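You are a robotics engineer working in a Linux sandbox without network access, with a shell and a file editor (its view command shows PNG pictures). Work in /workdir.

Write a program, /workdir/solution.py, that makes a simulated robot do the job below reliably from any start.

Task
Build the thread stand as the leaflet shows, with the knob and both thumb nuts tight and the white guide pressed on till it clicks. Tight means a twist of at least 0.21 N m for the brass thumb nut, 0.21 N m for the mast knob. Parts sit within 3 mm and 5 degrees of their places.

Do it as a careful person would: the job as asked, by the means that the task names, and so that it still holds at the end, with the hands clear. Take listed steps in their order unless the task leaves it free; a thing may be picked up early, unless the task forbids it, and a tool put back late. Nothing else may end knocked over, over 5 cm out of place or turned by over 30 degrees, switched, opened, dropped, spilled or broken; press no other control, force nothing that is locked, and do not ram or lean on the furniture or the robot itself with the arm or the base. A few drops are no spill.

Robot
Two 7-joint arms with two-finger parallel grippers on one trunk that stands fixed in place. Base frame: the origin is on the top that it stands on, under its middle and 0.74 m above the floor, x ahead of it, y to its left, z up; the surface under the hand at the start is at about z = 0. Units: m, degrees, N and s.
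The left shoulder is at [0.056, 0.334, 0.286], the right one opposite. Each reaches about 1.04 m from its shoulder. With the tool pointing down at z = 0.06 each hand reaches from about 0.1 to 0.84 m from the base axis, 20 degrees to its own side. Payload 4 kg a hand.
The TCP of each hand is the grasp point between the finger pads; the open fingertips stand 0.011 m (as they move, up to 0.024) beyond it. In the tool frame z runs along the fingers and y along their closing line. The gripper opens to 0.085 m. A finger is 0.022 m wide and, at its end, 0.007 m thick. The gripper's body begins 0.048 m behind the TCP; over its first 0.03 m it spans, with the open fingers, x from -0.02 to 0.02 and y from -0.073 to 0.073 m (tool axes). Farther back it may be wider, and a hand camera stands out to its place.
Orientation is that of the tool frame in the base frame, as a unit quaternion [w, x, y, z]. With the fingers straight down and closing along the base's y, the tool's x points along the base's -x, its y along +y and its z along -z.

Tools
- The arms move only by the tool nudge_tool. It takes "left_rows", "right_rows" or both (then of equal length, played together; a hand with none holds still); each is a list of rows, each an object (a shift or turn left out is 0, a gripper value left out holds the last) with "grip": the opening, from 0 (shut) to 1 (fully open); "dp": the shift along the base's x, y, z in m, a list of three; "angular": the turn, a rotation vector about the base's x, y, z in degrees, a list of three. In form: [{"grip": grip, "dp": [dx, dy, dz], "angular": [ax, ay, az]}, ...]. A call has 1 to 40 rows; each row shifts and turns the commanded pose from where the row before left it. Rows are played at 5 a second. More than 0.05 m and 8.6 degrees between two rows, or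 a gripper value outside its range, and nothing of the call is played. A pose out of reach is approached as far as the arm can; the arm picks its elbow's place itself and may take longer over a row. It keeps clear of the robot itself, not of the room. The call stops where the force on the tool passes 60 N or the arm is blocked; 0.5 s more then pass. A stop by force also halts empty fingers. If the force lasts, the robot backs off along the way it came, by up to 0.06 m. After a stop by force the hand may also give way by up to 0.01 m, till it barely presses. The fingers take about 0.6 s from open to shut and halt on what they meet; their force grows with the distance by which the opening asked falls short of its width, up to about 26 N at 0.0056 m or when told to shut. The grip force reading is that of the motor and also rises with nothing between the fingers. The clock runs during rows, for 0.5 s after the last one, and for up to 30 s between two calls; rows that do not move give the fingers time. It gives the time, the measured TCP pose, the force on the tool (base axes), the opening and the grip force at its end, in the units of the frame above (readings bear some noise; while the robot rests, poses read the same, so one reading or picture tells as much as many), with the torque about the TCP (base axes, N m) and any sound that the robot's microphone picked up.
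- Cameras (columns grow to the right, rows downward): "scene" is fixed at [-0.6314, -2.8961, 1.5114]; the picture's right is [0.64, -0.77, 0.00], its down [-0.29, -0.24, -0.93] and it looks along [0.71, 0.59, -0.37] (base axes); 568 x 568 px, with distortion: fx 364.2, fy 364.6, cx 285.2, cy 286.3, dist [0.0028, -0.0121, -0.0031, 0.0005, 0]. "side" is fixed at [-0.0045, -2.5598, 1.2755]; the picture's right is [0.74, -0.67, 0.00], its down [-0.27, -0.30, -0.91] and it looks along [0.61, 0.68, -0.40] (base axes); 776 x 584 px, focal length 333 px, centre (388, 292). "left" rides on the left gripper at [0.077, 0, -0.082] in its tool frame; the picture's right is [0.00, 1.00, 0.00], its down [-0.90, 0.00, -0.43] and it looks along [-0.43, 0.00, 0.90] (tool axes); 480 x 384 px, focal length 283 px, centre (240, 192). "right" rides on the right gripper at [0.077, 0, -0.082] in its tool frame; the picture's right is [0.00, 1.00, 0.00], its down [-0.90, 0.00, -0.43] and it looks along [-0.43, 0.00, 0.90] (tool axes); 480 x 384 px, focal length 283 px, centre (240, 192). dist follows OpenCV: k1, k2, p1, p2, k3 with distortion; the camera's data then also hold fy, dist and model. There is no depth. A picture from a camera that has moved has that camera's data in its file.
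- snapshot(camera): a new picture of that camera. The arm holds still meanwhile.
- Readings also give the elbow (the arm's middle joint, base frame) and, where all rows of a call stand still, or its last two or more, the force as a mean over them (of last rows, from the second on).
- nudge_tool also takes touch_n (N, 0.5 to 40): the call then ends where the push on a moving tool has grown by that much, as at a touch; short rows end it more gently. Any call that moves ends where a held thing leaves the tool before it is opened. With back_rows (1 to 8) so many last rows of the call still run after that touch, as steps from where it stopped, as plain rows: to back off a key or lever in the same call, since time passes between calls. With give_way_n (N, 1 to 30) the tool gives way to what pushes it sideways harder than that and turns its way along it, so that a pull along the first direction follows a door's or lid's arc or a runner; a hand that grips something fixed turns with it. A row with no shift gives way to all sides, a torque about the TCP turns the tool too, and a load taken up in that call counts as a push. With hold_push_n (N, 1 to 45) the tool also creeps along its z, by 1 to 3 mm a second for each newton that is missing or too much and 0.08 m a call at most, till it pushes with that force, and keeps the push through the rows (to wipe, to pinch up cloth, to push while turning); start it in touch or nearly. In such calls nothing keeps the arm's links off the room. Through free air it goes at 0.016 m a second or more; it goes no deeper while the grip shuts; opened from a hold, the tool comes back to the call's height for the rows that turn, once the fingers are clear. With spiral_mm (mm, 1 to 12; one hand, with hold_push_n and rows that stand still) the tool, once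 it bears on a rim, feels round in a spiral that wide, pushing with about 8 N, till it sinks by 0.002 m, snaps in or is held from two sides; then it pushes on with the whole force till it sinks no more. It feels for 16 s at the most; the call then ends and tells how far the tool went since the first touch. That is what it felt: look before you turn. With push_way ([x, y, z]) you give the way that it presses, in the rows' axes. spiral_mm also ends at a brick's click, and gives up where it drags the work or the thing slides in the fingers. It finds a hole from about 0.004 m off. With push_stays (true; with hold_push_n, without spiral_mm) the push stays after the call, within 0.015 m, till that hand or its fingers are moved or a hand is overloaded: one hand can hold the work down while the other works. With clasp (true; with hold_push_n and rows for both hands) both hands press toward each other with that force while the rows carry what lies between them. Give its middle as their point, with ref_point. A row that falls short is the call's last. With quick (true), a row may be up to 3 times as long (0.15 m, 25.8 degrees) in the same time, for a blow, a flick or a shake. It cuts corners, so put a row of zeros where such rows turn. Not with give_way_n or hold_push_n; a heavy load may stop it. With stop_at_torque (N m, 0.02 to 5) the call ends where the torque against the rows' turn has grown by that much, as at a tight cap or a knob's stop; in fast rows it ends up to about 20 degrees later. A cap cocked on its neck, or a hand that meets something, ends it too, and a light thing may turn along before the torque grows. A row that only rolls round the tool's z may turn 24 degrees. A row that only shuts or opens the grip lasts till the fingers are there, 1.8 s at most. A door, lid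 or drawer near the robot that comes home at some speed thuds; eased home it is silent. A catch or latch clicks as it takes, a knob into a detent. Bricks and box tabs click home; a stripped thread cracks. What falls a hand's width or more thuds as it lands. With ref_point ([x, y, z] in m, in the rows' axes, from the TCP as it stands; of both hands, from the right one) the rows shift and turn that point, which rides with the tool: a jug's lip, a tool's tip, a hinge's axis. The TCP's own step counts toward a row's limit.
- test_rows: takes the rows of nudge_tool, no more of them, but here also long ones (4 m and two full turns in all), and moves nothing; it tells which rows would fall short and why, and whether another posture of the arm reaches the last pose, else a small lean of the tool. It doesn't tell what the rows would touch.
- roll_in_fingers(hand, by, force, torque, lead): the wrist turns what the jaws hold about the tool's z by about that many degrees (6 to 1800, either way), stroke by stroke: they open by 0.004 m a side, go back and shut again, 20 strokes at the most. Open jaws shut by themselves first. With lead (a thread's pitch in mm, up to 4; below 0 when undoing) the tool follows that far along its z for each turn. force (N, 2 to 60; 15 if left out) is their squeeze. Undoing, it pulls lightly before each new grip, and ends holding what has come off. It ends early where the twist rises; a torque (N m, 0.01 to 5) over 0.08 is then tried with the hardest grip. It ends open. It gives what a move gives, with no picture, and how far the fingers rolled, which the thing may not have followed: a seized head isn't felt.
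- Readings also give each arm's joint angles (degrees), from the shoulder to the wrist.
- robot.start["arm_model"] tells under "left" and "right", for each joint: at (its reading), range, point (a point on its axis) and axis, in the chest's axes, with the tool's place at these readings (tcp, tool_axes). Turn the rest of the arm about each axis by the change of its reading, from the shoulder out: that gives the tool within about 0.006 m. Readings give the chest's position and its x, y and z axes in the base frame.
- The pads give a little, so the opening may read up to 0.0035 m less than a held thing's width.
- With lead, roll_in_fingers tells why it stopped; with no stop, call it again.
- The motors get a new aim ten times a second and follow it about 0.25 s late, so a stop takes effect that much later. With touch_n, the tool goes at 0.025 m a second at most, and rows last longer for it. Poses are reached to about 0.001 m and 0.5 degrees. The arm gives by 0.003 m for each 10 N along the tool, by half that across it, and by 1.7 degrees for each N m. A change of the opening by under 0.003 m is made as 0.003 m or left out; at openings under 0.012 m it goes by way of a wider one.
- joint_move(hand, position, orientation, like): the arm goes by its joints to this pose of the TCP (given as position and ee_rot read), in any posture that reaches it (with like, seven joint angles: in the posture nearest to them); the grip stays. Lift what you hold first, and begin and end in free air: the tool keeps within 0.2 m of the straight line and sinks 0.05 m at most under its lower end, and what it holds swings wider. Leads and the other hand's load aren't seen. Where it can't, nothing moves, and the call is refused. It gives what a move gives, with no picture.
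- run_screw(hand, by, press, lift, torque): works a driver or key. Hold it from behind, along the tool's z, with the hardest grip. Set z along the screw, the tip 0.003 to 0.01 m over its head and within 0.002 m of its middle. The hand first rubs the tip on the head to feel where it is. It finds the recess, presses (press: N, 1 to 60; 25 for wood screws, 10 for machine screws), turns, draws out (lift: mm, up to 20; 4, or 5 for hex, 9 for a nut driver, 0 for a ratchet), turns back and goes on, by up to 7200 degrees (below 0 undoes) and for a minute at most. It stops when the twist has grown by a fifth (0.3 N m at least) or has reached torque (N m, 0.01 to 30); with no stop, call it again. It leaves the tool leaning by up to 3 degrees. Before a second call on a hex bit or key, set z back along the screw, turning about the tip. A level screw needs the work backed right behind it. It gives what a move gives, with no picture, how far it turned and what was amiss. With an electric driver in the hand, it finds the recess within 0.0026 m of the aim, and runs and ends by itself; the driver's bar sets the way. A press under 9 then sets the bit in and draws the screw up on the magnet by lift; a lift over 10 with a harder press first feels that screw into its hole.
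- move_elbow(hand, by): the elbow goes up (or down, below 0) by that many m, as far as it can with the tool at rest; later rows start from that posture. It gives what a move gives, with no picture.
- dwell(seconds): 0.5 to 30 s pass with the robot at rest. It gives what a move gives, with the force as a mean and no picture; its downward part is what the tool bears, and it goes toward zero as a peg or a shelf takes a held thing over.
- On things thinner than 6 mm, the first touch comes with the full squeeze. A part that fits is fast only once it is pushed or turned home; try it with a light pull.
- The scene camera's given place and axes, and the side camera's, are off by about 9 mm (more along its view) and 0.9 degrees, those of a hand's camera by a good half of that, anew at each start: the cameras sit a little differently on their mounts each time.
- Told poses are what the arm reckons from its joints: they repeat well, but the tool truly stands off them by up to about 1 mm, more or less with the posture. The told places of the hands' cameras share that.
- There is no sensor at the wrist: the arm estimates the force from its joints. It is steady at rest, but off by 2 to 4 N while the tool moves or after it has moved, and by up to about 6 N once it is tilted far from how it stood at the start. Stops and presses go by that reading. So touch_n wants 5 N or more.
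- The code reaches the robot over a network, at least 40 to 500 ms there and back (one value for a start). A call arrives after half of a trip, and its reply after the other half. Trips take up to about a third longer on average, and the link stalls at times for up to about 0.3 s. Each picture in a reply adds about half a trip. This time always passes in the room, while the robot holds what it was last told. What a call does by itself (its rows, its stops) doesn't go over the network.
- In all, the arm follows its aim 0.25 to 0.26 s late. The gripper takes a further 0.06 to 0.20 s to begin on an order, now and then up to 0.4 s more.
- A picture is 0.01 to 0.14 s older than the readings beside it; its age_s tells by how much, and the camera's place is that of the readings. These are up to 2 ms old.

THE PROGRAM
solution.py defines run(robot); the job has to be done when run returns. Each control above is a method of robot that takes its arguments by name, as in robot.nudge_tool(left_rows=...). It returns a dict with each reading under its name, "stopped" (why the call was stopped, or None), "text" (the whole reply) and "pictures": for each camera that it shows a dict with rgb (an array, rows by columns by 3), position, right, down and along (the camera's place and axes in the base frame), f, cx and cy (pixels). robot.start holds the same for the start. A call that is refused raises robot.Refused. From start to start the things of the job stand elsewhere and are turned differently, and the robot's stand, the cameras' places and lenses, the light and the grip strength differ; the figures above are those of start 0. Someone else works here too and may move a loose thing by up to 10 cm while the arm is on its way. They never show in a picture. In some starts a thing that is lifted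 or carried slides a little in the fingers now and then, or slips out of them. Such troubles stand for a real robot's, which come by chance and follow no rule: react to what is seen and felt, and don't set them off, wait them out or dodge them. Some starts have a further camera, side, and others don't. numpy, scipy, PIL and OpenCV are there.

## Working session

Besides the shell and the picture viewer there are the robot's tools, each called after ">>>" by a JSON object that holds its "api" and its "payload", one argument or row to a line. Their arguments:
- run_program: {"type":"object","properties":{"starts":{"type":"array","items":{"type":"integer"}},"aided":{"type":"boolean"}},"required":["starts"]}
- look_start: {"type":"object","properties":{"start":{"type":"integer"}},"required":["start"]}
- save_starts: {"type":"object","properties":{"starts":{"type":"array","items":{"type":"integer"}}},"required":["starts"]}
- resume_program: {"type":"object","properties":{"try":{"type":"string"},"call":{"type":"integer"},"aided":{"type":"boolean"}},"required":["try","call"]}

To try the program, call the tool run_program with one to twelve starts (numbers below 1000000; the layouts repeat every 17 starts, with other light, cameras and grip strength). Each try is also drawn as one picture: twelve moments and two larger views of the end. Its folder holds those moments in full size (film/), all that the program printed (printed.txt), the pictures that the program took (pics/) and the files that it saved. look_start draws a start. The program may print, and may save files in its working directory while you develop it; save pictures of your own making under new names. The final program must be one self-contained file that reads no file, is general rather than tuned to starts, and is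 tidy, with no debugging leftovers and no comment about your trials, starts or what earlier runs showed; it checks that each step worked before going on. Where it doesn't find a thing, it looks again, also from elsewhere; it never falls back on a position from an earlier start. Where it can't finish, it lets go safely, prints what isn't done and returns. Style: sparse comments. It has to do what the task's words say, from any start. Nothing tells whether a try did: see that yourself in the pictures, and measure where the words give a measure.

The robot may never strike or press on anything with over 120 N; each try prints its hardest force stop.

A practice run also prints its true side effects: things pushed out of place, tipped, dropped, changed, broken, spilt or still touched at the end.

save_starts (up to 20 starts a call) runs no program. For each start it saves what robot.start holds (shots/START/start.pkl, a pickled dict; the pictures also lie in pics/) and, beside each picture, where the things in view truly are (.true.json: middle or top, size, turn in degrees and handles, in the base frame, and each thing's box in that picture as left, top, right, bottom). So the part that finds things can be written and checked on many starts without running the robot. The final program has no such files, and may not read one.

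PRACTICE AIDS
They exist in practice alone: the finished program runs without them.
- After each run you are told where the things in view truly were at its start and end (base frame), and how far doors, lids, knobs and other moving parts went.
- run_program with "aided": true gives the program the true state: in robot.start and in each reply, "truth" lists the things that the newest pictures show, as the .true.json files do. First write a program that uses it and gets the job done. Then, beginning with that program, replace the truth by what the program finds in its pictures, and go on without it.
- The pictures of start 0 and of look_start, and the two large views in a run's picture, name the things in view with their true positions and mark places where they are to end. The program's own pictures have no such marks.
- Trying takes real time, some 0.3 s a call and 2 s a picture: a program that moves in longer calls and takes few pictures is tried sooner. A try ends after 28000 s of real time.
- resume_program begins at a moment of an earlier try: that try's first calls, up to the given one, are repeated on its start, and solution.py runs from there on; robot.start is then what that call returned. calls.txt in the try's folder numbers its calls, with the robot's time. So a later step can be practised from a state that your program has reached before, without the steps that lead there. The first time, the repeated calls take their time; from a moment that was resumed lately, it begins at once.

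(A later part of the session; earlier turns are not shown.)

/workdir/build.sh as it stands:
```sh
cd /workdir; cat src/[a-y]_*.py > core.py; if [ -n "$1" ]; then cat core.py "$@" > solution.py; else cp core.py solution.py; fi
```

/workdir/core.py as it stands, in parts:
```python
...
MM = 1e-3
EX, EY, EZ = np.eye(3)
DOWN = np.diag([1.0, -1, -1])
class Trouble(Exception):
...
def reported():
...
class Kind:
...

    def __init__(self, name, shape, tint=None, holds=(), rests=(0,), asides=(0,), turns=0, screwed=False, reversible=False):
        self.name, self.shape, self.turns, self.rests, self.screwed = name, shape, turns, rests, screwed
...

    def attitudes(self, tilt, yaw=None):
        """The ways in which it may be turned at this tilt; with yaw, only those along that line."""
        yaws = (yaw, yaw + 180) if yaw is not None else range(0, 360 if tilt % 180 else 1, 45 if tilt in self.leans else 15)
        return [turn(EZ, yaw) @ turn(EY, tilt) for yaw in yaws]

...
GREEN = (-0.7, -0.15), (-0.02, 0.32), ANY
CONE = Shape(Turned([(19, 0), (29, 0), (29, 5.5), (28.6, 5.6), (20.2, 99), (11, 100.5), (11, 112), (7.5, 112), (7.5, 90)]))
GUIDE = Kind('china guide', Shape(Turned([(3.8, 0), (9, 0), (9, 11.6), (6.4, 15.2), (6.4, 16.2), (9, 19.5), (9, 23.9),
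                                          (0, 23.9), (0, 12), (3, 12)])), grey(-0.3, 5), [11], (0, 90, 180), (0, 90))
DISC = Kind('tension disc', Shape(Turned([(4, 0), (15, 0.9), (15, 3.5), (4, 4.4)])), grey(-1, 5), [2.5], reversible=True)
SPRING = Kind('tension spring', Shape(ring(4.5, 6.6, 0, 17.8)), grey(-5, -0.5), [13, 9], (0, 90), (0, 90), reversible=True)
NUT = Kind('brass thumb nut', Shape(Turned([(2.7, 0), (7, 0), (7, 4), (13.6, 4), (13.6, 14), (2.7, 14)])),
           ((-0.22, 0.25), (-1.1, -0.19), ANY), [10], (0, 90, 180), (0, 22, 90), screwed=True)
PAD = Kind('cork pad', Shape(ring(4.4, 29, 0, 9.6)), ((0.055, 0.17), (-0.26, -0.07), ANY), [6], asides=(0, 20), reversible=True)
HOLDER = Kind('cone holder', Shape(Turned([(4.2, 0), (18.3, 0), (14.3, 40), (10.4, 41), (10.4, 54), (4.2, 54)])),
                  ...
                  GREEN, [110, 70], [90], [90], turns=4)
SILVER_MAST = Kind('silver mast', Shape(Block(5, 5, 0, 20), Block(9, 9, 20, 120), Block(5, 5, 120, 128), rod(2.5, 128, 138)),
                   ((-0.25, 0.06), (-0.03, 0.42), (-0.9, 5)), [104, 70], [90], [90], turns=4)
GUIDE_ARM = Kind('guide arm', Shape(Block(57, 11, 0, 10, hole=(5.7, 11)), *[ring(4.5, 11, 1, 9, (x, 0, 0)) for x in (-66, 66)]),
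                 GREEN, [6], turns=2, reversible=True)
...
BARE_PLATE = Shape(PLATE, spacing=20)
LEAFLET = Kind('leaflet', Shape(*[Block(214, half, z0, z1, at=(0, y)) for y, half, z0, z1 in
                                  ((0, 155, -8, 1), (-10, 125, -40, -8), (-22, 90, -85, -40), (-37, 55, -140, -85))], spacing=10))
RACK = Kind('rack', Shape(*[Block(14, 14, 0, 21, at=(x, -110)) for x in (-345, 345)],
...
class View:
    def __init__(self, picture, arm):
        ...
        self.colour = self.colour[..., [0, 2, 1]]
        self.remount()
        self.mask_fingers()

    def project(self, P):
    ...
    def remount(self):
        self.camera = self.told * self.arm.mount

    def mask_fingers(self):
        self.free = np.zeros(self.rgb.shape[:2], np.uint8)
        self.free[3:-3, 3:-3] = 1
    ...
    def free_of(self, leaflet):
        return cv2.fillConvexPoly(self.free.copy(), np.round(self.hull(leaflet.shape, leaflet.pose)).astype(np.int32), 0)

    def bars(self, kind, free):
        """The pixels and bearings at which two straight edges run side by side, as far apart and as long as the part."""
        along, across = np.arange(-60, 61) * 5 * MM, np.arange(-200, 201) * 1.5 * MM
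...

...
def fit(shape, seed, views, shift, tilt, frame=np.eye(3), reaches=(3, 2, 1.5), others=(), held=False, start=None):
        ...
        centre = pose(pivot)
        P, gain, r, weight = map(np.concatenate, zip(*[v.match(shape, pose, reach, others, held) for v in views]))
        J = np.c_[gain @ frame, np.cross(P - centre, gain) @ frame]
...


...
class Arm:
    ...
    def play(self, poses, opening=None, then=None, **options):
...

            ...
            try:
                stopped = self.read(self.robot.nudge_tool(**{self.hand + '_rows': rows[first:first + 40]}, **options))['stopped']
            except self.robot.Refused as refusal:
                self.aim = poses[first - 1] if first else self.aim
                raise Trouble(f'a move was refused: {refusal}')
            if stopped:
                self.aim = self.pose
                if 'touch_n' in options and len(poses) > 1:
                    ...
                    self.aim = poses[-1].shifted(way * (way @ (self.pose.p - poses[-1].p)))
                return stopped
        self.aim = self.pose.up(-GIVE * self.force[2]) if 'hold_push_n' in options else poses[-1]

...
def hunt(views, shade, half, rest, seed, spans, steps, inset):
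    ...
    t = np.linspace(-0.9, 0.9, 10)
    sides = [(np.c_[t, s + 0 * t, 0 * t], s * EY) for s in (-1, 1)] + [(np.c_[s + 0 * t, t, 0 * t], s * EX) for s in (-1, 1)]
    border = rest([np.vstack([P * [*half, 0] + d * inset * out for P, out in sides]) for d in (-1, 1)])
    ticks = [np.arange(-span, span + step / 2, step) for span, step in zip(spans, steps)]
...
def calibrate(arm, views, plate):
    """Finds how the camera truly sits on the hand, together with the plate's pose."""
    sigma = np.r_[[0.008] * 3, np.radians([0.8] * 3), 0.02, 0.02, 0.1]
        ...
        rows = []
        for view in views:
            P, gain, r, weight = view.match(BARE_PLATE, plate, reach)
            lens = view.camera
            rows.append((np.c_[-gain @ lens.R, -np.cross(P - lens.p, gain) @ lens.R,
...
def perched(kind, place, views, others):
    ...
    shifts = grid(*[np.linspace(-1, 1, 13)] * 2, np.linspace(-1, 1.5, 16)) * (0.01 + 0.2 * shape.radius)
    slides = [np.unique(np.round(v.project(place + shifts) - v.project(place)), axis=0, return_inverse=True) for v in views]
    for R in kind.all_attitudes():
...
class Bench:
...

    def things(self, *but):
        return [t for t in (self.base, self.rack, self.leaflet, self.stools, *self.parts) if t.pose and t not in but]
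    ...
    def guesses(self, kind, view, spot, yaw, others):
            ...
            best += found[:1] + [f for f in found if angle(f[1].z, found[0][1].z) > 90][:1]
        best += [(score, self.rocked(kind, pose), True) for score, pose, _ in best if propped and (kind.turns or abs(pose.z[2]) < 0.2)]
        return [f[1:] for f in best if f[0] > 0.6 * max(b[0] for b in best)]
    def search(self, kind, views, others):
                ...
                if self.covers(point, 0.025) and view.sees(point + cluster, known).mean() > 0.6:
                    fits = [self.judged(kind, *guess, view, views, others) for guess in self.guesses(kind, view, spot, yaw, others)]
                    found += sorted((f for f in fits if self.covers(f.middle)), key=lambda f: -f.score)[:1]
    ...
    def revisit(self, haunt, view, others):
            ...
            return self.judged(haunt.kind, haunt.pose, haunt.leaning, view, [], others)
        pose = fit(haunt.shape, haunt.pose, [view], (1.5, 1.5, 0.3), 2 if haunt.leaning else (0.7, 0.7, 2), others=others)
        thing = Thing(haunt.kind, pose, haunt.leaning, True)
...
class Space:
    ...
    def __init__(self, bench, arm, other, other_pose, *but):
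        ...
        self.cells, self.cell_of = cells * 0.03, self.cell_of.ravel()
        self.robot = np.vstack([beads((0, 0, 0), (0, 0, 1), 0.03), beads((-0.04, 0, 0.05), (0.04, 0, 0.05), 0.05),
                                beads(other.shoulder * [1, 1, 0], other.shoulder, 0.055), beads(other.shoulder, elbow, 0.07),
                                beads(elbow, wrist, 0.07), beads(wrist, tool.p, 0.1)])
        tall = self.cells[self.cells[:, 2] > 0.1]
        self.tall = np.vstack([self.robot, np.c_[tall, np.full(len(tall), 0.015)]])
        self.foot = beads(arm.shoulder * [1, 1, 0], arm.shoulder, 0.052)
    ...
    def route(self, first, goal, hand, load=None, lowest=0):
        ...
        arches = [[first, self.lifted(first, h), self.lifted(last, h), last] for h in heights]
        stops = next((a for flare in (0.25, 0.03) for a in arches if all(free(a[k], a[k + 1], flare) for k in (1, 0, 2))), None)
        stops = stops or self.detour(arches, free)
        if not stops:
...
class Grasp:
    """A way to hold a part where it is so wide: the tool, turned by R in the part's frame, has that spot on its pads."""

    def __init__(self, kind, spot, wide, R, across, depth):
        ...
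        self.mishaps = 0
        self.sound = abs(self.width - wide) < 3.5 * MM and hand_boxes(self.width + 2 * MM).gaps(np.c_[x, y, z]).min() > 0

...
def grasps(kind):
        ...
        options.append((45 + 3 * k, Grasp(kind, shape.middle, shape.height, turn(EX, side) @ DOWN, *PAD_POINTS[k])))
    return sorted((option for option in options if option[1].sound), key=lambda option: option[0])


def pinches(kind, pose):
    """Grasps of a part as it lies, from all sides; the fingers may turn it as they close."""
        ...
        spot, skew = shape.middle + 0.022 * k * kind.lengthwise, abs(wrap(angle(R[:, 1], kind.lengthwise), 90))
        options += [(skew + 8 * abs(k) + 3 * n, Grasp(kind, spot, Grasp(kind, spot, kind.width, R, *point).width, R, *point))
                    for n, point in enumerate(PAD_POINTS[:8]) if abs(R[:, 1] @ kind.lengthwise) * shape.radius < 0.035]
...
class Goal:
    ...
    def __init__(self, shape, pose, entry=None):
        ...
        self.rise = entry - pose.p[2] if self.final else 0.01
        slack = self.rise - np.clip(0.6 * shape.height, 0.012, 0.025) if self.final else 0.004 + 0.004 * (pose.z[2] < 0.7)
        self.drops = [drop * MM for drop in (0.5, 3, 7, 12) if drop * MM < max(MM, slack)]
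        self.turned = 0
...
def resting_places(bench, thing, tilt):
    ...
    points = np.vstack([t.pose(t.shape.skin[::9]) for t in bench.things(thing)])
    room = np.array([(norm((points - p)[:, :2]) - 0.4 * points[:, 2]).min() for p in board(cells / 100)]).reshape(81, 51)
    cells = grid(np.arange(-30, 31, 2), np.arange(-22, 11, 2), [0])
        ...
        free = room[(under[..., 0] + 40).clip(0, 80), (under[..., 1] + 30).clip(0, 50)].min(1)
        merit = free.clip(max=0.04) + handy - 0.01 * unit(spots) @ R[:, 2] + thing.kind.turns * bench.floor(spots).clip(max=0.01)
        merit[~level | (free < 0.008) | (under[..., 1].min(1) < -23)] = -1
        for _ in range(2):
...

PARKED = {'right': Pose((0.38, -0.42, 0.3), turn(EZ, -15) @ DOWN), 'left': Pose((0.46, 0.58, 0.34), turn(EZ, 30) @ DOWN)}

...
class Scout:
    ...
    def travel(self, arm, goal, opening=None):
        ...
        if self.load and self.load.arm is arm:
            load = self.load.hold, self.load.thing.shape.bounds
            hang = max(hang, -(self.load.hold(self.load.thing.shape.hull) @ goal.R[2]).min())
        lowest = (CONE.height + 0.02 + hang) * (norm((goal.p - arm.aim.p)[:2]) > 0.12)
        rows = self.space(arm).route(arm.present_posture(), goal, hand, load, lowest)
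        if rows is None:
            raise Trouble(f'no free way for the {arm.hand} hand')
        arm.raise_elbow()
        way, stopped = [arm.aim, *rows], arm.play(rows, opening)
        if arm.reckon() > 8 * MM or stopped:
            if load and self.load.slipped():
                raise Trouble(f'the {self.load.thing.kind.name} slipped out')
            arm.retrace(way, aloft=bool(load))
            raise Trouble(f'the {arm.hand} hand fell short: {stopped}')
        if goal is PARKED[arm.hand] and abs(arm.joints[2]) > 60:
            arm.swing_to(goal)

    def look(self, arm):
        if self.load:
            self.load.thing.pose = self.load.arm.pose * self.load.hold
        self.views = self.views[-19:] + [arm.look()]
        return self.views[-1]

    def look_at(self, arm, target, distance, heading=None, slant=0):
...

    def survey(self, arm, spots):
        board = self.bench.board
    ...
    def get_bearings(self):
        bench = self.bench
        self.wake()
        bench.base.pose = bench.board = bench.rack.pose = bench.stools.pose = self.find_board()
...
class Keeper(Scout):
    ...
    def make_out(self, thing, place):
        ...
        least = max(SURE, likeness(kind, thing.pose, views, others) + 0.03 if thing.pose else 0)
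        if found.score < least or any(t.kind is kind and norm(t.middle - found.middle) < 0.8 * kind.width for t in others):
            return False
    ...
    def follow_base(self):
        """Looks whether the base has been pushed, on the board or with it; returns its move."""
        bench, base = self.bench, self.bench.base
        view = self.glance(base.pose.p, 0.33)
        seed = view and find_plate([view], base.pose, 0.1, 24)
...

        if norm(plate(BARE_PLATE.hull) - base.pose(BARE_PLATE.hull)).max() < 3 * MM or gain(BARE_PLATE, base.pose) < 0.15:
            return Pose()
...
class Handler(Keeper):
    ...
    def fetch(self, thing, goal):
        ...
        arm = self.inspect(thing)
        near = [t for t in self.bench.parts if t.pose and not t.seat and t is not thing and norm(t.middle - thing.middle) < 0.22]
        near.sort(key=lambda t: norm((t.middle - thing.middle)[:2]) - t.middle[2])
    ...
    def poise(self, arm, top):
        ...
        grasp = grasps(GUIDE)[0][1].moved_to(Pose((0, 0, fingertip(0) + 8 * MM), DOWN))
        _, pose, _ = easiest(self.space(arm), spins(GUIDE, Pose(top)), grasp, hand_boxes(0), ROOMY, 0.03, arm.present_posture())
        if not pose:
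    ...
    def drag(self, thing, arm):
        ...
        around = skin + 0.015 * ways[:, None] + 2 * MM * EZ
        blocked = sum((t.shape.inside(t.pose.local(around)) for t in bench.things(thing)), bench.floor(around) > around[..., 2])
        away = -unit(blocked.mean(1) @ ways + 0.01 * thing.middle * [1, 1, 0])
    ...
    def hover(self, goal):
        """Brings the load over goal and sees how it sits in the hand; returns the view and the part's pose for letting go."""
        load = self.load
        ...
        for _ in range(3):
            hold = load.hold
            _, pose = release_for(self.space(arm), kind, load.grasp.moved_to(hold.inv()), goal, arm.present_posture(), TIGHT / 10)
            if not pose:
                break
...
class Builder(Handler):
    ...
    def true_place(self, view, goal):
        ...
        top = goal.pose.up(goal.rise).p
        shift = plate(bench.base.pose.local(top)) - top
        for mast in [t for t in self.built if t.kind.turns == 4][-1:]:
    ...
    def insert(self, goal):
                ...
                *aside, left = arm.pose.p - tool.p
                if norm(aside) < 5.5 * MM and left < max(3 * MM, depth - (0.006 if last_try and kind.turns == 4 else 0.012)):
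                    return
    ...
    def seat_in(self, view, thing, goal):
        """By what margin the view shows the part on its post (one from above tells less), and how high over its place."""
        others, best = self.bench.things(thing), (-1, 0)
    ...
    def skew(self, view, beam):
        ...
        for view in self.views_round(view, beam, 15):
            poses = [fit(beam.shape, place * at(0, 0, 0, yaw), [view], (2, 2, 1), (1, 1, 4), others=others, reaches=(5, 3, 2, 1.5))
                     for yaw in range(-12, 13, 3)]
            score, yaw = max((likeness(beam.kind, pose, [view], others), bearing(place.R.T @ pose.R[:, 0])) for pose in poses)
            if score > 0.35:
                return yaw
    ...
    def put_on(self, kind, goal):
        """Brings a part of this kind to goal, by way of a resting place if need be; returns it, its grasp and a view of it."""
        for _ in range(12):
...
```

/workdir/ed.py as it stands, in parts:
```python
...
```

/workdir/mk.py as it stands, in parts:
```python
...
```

```bash
cd /workdir && export OMP_NUM_THREADS=1; cat > e3.py <<'E'
from ed import *
def br(f,a,b,n):
    "break the line between a and b, indenting by n"
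    sub(f,a+' '+b,a+'\n'+' '*n+b)
br('c','asides=(0,),','turns=0, screwed',17)
sub('c','''        yaws = (yaw, yaw + 180) if yaw is not None else range(0, 360 if tilt % 180 else 1, 45 if tilt in self.leans else 15)
''','''        step = 360 if tilt % 180 == 0 else 45 if tilt in self.leans else 15
        yaws = range(0, 360, step) if yaw is None else (yaw, yaw + 180)
''')
br('c','(11, 100.5),','(11, 112), (7.5',21)
br('c','(4, 4.4)])),','grey(-1, 5)',12)
br('c','0, 17.8)),','grey(-5, -0.5)',14)
br('c','0, 9.6)),','((0.055',11)
br('c','Block(9, 9, 20, 120),','Block(5, 5, 120',40)
br('c','hole=(5.7, 11)),','*[ring',36)
sub('c','''LEAFLET = Kind('leaflet', Shape(*[Block(214, half, z0, z1, at=(0, y)) for y, half, z0, z1 in
                                  ((0, 155, -8, 1), (-10, 125, -40, -8), (-22, 90, -85, -40), (-37, 55, -140, -85))], spacing=10))''',
'''EASEL = (0, 155, -8, 1), (-10, 125, -40, -8), (-22, 90, -85, -40), (-37, 55, -140, -85)
LEAFLET = Kind('leaflet', Shape(*[Block(214, half, z0, z1, at=(0, y)) for y, half, z0, z1 in EASEL], spacing=10))''')
sub('d','''        return cv2.fillConvexPoly(self.free.copy(), np.round(self.hull(leaflet.shape, leaflet.pose)).astype(np.int32), 0)''',
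'''        hull = np.round(self.hull(leaflet.shape, leaflet.pose)).astype(np.int32)
        return cv2.fillConvexPoly(self.free.copy(), hull, 0)''')
sub('d','The pixels and bearings at which two straight edges run side by side, as far apart and as long as the part.','The pixels and bearings of pairs of straight edges that are as long as the part and its width apart.')
sub('e','''                stopped = self.read(self.robot.nudge_tool(**{self.hand + '_rows': rows[first:first + 40]}, **options))['stopped']
''','''                self.read(self.robot.nudge_tool(**{self.hand + '_rows': rows[first:first + 40]}, **options))
''')
sub('e','''            if stopped:
''','''            if self.reply['stopped']:
''')
sub('e','''                return stopped
''','''                return self.reply['stopped']
''')
sub('f','''s * EY) for s in (-1, 1)] + [(np.c_''','''s * EY) for s in (-1, 1)]
    sides += [(np.c_''')
br('f','return_inverse=True)','for v in views]',14)
br('f','for score, pose, _ in best','if propped and',17)
sub('f','''                    fits = [self.judged(kind, *guess, view, views, others) for guess in self.guesses(kind, view, spot, yaw, others)]''',
'''                    guesses = self.guesses(kind, view, spot, yaw, others)
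                    fits = [self.judged(kind, *guess, view, views, others) for guess in guesses]''')
sub('f','''        pose = fit(haunt.shape, haunt.pose, [view], (1.5, 1.5, 0.3), 2 if haunt.leaning else (0.7, 0.7, 2), others=others)''',
'''        tilt = 2 if haunt.leaning else 0.7
        pose = fit(haunt.shape, haunt.pose, [view], (1.5, 1.5, 0.3), (tilt, tilt, 2), others=others)''')
between('g','        self.robot = np.vstack(','        tall =','''        self.robot = np.vstack([beads((0, 0, 0), (0, 0, 1), 0.03), beads((-0.04, 0, 0.05), (0.04, 0, 0.05), 0.05),
                                beads(other.shoulder * [1, 1, 0], other.shoulder, 0.055),
                                beads(other.shoulder, elbow, 0.07), beads(elbow, wrist, 0.07),
                                beads(wrist, tool.p, 0.1)])
''')
sub('g','''        stops = next((a for flare in (0.25, 0.03) for a in arches if all(free(a[k], a[k + 1], flare) for k in (1, 0, 2))), None)
        stops = stops or self.detour(arches, free)''','''        clear = (a for flare in (0.25, 0.03) for a in arches if all(free(a[k], a[k + 1], flare) for k in (1, 0, 2)))
        stops = next(clear, None) or self.detour(arches, free)''')
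sub('h',"A way to hold a part where it is so wide: the tool, turned by R in the part's frame, has that spot on its pads.","A way to hold a part at a spot where it is so wide, with the tool turned by R in the part's frame.")
sub('h','''        self.sound = abs(self.width - wide) < 3.5 * MM and hand_boxes(self.width + 2 * MM).gaps(np.c_[x, y, z]).min() > 0''',
'''        gap = hand_boxes(self.width + 2 * MM).gaps(np.c_[x, y, z]).min()
        self.sound = abs(self.width - wide) < 3.5 * MM and gap > 0''')
between('h','        options += [(skew + 8','    return sorted((option for option in options if option[1].sound), key=lambda option: option[0])\n\n\nclass Goal','''        for n, point in enumerate(PAD_POINTS[:8]) if abs(R[:, 1] @ kind.lengthwise) * shape.radius < 0.035 else ():
            wide = Grasp(kind, spot, kind.width, R, *point).width
            options.append((skew + 8 * abs(k) + 3 * n, Grasp(kind, spot, wide, R, *point)))
''')
sub('h','''        slack = self.rise - np.clip(0.6 * shape.height, 0.012, 0.025) if self.final else 0.004 + 0.004 * (pose.z[2] < 0.7)
''','''        guided = np.clip(0.6 * shape.height, 0.012, 0.025)
        slack = self.rise - guided if self.final else 0.008 if pose.z[2] < 0.7 else 0.004
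''')
sub('h','''    room = np.array([(norm((points - p)[:, :2]) - 0.4 * points[:, 2]).min() for p in board(cells / 100)]).reshape(81, 51)''',
'''    room = np.reshape([(norm((points - p)[:, :2]) - 0.4 * points[:, 2]).min() for p in board(cells / 100)], (81, 51))''')
sub('h',''' @ R[:, 2] + thing.kind.turns * bench.floor(spots).clip(max=0.01)''',''' @ R[:, 2]
        merit += thing.kind.turns * bench.floor(spots).clip(max=0.01)''')
br('i','turn(EZ, -15) @ DOWN),',"'left'",10)
sub('j','''        if found.score < least or any(t.kind is kind and norm(t.middle - found.middle) < 0.8 * kind.width for t in others):''',
'''        twin = any(t.kind is kind and norm(t.middle - found.middle) < 0.8 * kind.width for t in others)
        if found.score < least or twin:''')
sub('j','''        if norm(plate(BARE_PLATE.hull) - base.pose(BARE_PLATE.hull)).max() < 3 * MM or gain(BARE_PLATE, base.pose) < 0.15:''',
'''        corners = base.pose(BARE_PLATE.hull)
        if norm(move(corners) - corners).max() < 3 * MM or gain(BARE_PLATE, base.pose) < 0.15:''')
sub('k','''        near = [t for t in self.bench.parts if t.pose and not t.seat and t is not thing and norm(t.middle - thing.middle) < 0.22]''',
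'''        loose = [t for t in self.bench.parts if t.pose and not t.seat and t is not thing]
        near = [t for t in loose if norm(t.middle - thing.middle) < 0.22]''')
br('k','hand_boxes(0),','ROOMY, 0.03',29)
sub('k','''        blocked = sum((t.shape.inside(t.pose.local(around)) for t in bench.things(thing)), bench.floor(around) > around[..., 2])''',
'''        blocked = sum(t.shape.inside(t.pose.local(around)) for t in bench.things(thing))
        blocked += bench.floor(around) > around[..., 2]''')
sub('k',"Brings the load over goal and sees how it sits in the hand; returns the view and the part's pose for letting go.","Brings the load over goal and sees how it sits in the hand; returns the view and the pose to let it go in.")
sub('k','''            hold = load.hold
            _, pose = release_for(self.space(arm), kind, load.grasp.moved_to(hold.inv()), goal, arm.present_posture(), TIGHT / 10)''',
'''            hold = load.hold
            grasp = load.grasp.moved_to(hold.inv())
            _, pose = release_for(self.space(arm), kind, grasp, goal, arm.present_posture(), TIGHT / 10)''')
between('k','''        load = self.load
        for attempt in range(3):''',None,'''        load = self.load
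        if not load:
            return
        arm, thing = load.arm, load.thing
        for attempt in range(3):
            if not self.load or load.slipped():
                break
            with reported():
                arm.line(arm.aim.up(0.02), 0.01)
                arm.reckon()
                grasp, space = load.grasp.moved_to(load.hold.inv()), self.space(arm)
                goals = (goal for tilt in thing.kind.asides for goal in resting_places(self.bench, thing, tilt)
                         if release_for(space, thing.kind, grasp, goal, arm.present_posture())[1])
                for goal in itertools.islice(goals, attempt, attempt + 1):
                    self.set_down(goal)
        if self.load:
            if not load.slipped():
                arm.line(Pose([*arm.aim.p[:2], 0.03], arm.aim.R), 0.005, touch_n=6)
            thing.pose, self.load = arm.pose * load.hold, None
            thing.lose()
            self.withdraw(arm, 0.03, load.grasp.opening)
''')
sub('l','''        bench = self.bench
        plate = fit(BARE_PLATE, bench.base.pose, [view], (1, 1, 0.5), (0.05, 0.05, 0.2), others=bench.things(bench.base))''','''        bench, base = self.bench, self.bench.base
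        plate = fit(BARE_PLATE, base.pose, [view], (1, 1, 0.5), (0.05, 0.05, 0.2), others=bench.things(base))''')
sub('l','shift = plate(bench.base.pose.local(top)) - top','shift = plate(base.pose.local(top)) - top')
sub('l','''                if norm(aside) < 5.5 * MM and left < max(3 * MM, depth - (0.006 if last_try and kind.turns == 4 else 0.012)):''',
'''                enough = 0.006 if last_try and kind.turns == 4 else 0.012
                if norm(aside) < 5.5 * MM and left < max(3 * MM, depth - enough):''')
sub('l',"By what margin the view shows the part on its post (one from above tells less), and how high over its place.","By what margin the view shows the part on its post (one from above tells less), and how high up.")
sub('l','''            poses = [fit(beam.shape, place * at(0, 0, 0, yaw), [view], (2, 2, 1), (1, 1, 4), others=others, reaches=(5, 3, 2, 1.5))
                     for yaw in range(-12, 13, 3)]
            score, yaw = max((likeness(beam.kind, pose, [view], others), bearing(place.R.T @ pose.R[:, 0])) for pose in poses)''',
'''            poses = [fit(beam.shape, place * at(0, 0, 0, yaw), [view], (2, 2, 1), (1, 1, 4), others=others,
                         reaches=(5, 3, 2, 1.5)) for yaw in range(-12, 13, 3)]
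            score, yaw = max((likeness(beam.kind, pose, [view], others), bearing(place.R.T @ pose.R[:, 0]))
                             for pose in poses)''')
sub('l',"Brings a part of this kind to goal, by way of a resting place if need be; returns it, its grasp and a view of it.","Brings a part of this kind to goal, if need be by way of a resting place; returns it, its grasp and a view.")
E
python3 e3.py; sh build.sh; awk 'length>120 {print FILENAME":"FNR": "$0}' src/*.py | cut -c1-170; cat dsl.py | head -40
```

```text
src/l_build.py:203:         """Brings a part of this kind to goal, if need be by way of a resting place; returns it, its grasp and a view."""
"""load dataset as Views (dev)"""
import pickle,glob,cv2,numpy as np,sys
import core as C
from core import *
from lay import CEN,layout
from show import mont
RUNS={int(r.split('start')[1]):r for r in glob.glob('runs/013_*')+glob.glob('runs/014_*')}
class FA:
    def __init__(s,hand): s.hand=hand; s.mount=Pose(); s.wood=np.zeros(3); s.shoulder=np.array([.06,.33 if hand=='left' else -.33,.286])
def raw(f):
    d=pickle.load(open(f,'rb')); d['rgb']=cv2.imdecode(d['rgb'],1); return d
def views(run,upto=999,only=None):
    fs=sorted(glob.glob(run+'/v[0-9]*.pkl'))
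    arms={h:FA(h) for h in('left','right')}
    heads=[pickle.load(open(f,'rb')) for f in fs]
    for d in heads: arms[d['hand']].mount=Pose(*d['mount']); arms[d['hand']].wood=d['cast']
    out=[]
    for k,d in enumerate(heads[:upto]):
        if only and k+1 not in only: continue
        d['rgb']=cv2.imdecode(d['rgb'],1)
        a=arms[d['hand']]; a.pose=Pose(*d['tcp']); a.width=d['width']
        v=View(d,a); v.tag=d['tag']; v.number=k+1; v.truth=d['truth']; v.t=d['t']; v.extra=d.get('extra'); out.append(v)
    return arms,out
def truth(s):
    T=pickle.load(open(RUNS[s]+'/truth.pkl','rb'))
    for o in layout(s):
        if not any(q['name']==o['name'] and np.allclose(q['centre'],o['centre'],atol=.003) for q in T): T.append(o)
    return T
def board(s): return Pose((*CEN[s],.009),turn(EZ,45))

def bench(s,arms,V):
    b=Bench(); b.board=b.base.pose=b.rack.pose=b.stools.pose=board(s)
    import re
    u,v,yaw=map(float,re.search(r'leaflet \[\s*(\S+)\s+(\S+)\s+\S+\] (\S+)',open(RUNS[s]+'/printed.txt').read()).groups())
    b.leaflet.pose=Pose(b.board([u*MM,v*MM,.122]),turn(EZ,yaw)@turn(EX,60))
    for h,a in arms.items(): a.wood=wood_colour([v for v in V[:15] if v.arm is a],b.board)
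    b.parts=[Thing(k,b.board*p) for k,p in RACKED]
    return b
def tile(v,kind,pose,others=(),S=260,text='',held=False,shape=None):
    shape=shape or kind.shape
```

```bash
cd /workdir && export OMP_NUM_THREADS=1; cat > t58.py <<'E'
from rv import *
out=[]
for run in sorted(glob.glob('runs/02[147]_start*')):
    if not glob.glob(run+'/v015.pkl'): continue
    arms,V=views(run,15); row=[]
    base=P(pickle.load(open(run+'/state0.pkl','rb'))['base']); seed=P(V[1].extra['base'])
    for h,vs in(('right',V[1:8]),('left',V[8:15])):
        a=arms[h]; a.mount=Pose()
        for v in vs: v.remount(); v.mask_fingers()
        p,share=calibrate(a,vs,find_plate(vs[-3:],seed,0.0) or seed); row+=[share,norm(p.p-base.p)/MM]
    out.append(row)
out=np.array(out); print(len(out),out.min(0).round(2),np.median(out,0).round(2),out.max(0).round(2))
E
python3 t58.py
```

```text
31 [0.92 0.03 0.94 0.03] [0.97 0.43 0.98 0.43] [0.98 1.2  0.99 1.2 ]
```

```bash
cd /workdir && export OMP_NUM_THREADS=1; cat > e4.py <<'E'
from ed import *
sub('l',"Brings a part of this kind to goal, if need be by way of a resting place; returns it, its grasp and a view.","Brings a part of this kind to goal, perhaps by way of a resting place; returns it, its grasp and a view.")
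sub('d','''        self.remount()
        self.mask_fingers()
''','''        self.remount()
''')
sub('d','''        self.camera = self.told * self.arm.mount

    def mask_fingers(self):
''','''        """Places the camera as it sits on the hand, and marks the pixels that the fingers leave free."""
        self.camera = self.told * self.arm.mount
''')
sub('f','''    for view in views:
        view.mask_fingers()
''','')
sub('f','''    """Finds how the camera truly sits on the hand, together with the plate's pose."""''','''    """Finds how the camera truly sits on the hand; returns the plate's pose and the share of its edges that fit."""''')
sub('f','''    def things(self, *but):''','''    def lay_out(self, plate):
        self.board = self.base.pose = self.rack.pose = self.stools.pose = plate

    def things(self, *but):''')
between('i','    def survey(',None,'''    def survey(self, arm):
        """Looks over this arm's half of the bench and calibrates its camera on the base; returns the base's pose."""
        board = self.bench.board
        for veer in (0, 30, -30):
            for u, v, distance, side in SURVEY[arm.hand]:
                self.look_at(arm, board([u * MM, v * MM, 0]), distance * MM, bearing(board.R[:, 0]) + side + veer)
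            views = [view for view in self.views if view.arm is arm]
            seed = views and find_plate(views[-3:], board, 0.1 * bool(veer), 48)
            plate, share = calibrate(arm, views, seed) if seed else (None, 0)
            if share > 0.7:
                arm.wood = wood_colour(views, plate)
                return plate
            arm.mount, self.views = Pose(), [view for view in self.views if view not in views]
        raise Trouble(f'the {arm.hand} camera does not make out the base')

    def get_bearings(self):
        bench = self.bench
        self.wake()
        bench.lay_out(self.find_board())
        bench.leaflet.pose = bench.board * Pose((0, 0.225, 0.122), turn(EX, 60))
        right, left = [self.survey(arm) for arm in self.arms.values()]
        bench.lay_out(right.toward(left, 0.5))
        bench.leaflet.pose = find_leaflet(self.views, bench.board) or bench.leaflet.pose
''')
E
python3 e4.py; sh build.sh; sed -i 's/; v.mask_fingers()//; s/V\[1:8\]/V[0:8]/; s/find_plate(vs\[-3:\],seed,0.0) or seed/find_plate(vs[-3:],seed,0.0,48)/' t58.py; python3 t58.py & (python3 t14.py 1 5 9 13 2>&1 | tail -8 | cut -c1-200; cp fb/found*.pkl .); wait
```

```text
31 [0.93 0.03 0.94 0.03] [0.97 0.42 0.98 0.48] [0.99 1.24 0.99 1.19]
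s1 pur 0.80 ora 0.66(t1/0 d3) kno 0.81 hol 0.63 0.61 nut 0.84 0.82 pad 0.89 0.88 gui 0.71 9s
s5 pur 0.75 ora 0.73 kno 0.82 hol 0.63 0.60(t0/0 d3) nut 0.85 0.75 pad 0.81 0.79 gui 0.58 10s
s9 pur 0.80 ora 0.70 kno 0.83 hol 0.77 0.64 nut 0.84 0.82F[ 416 -146] pad 0.91 0.90 gui 0.68 9s
s13 pur 0.72 ora 0.71 kno 0.84 hol 0.69 0.64 nut 0.85 0.78 pad 0.80 0.77 gui 0.61 0.32F[ 415 -284] 9s
```

```bash
cd /workdir && export OMP_NUM_THREADS=1; (timeout 550 python3 t26.py 1 2 3 5 6 8 9 > o1.txt 2>&1 & timeout 550 python3 t26.py 10 11 12 13 15 16 > o2.txt 2>&1; wait); cat o1.txt o2.txt | sed 's/ .*|/ |/' | cut -c1-200; grep -c STOP o1.txt o2.txt
```

```text
s | robot 802s calls 319 cpu 63s
s | robot 791s calls 303 cpu 65s
s | robot 710s calls 280 cpu 41s
s | robot 832s calls 322 cpu 74s
s | robot 761s calls 300 cpu 47s
s | robot 742s calls 291 cpu 38s
s | robot 856s calls 325 cpu 55s
s | robot 728s calls 289 cpu 46s
s | robot 721s calls 280 cpu 42s
s | robot 814s calls 309 cpu 70s
s | robot 779s calls 309 cpu 52s
s | robot 795s calls 316 cpu 61s
s | robot 932s calls 362 cpu 84s
o1.txt:0
o2.txt:0
```

```bash
cd /workdir && python3 mk.py
```

```text
(no output)
```

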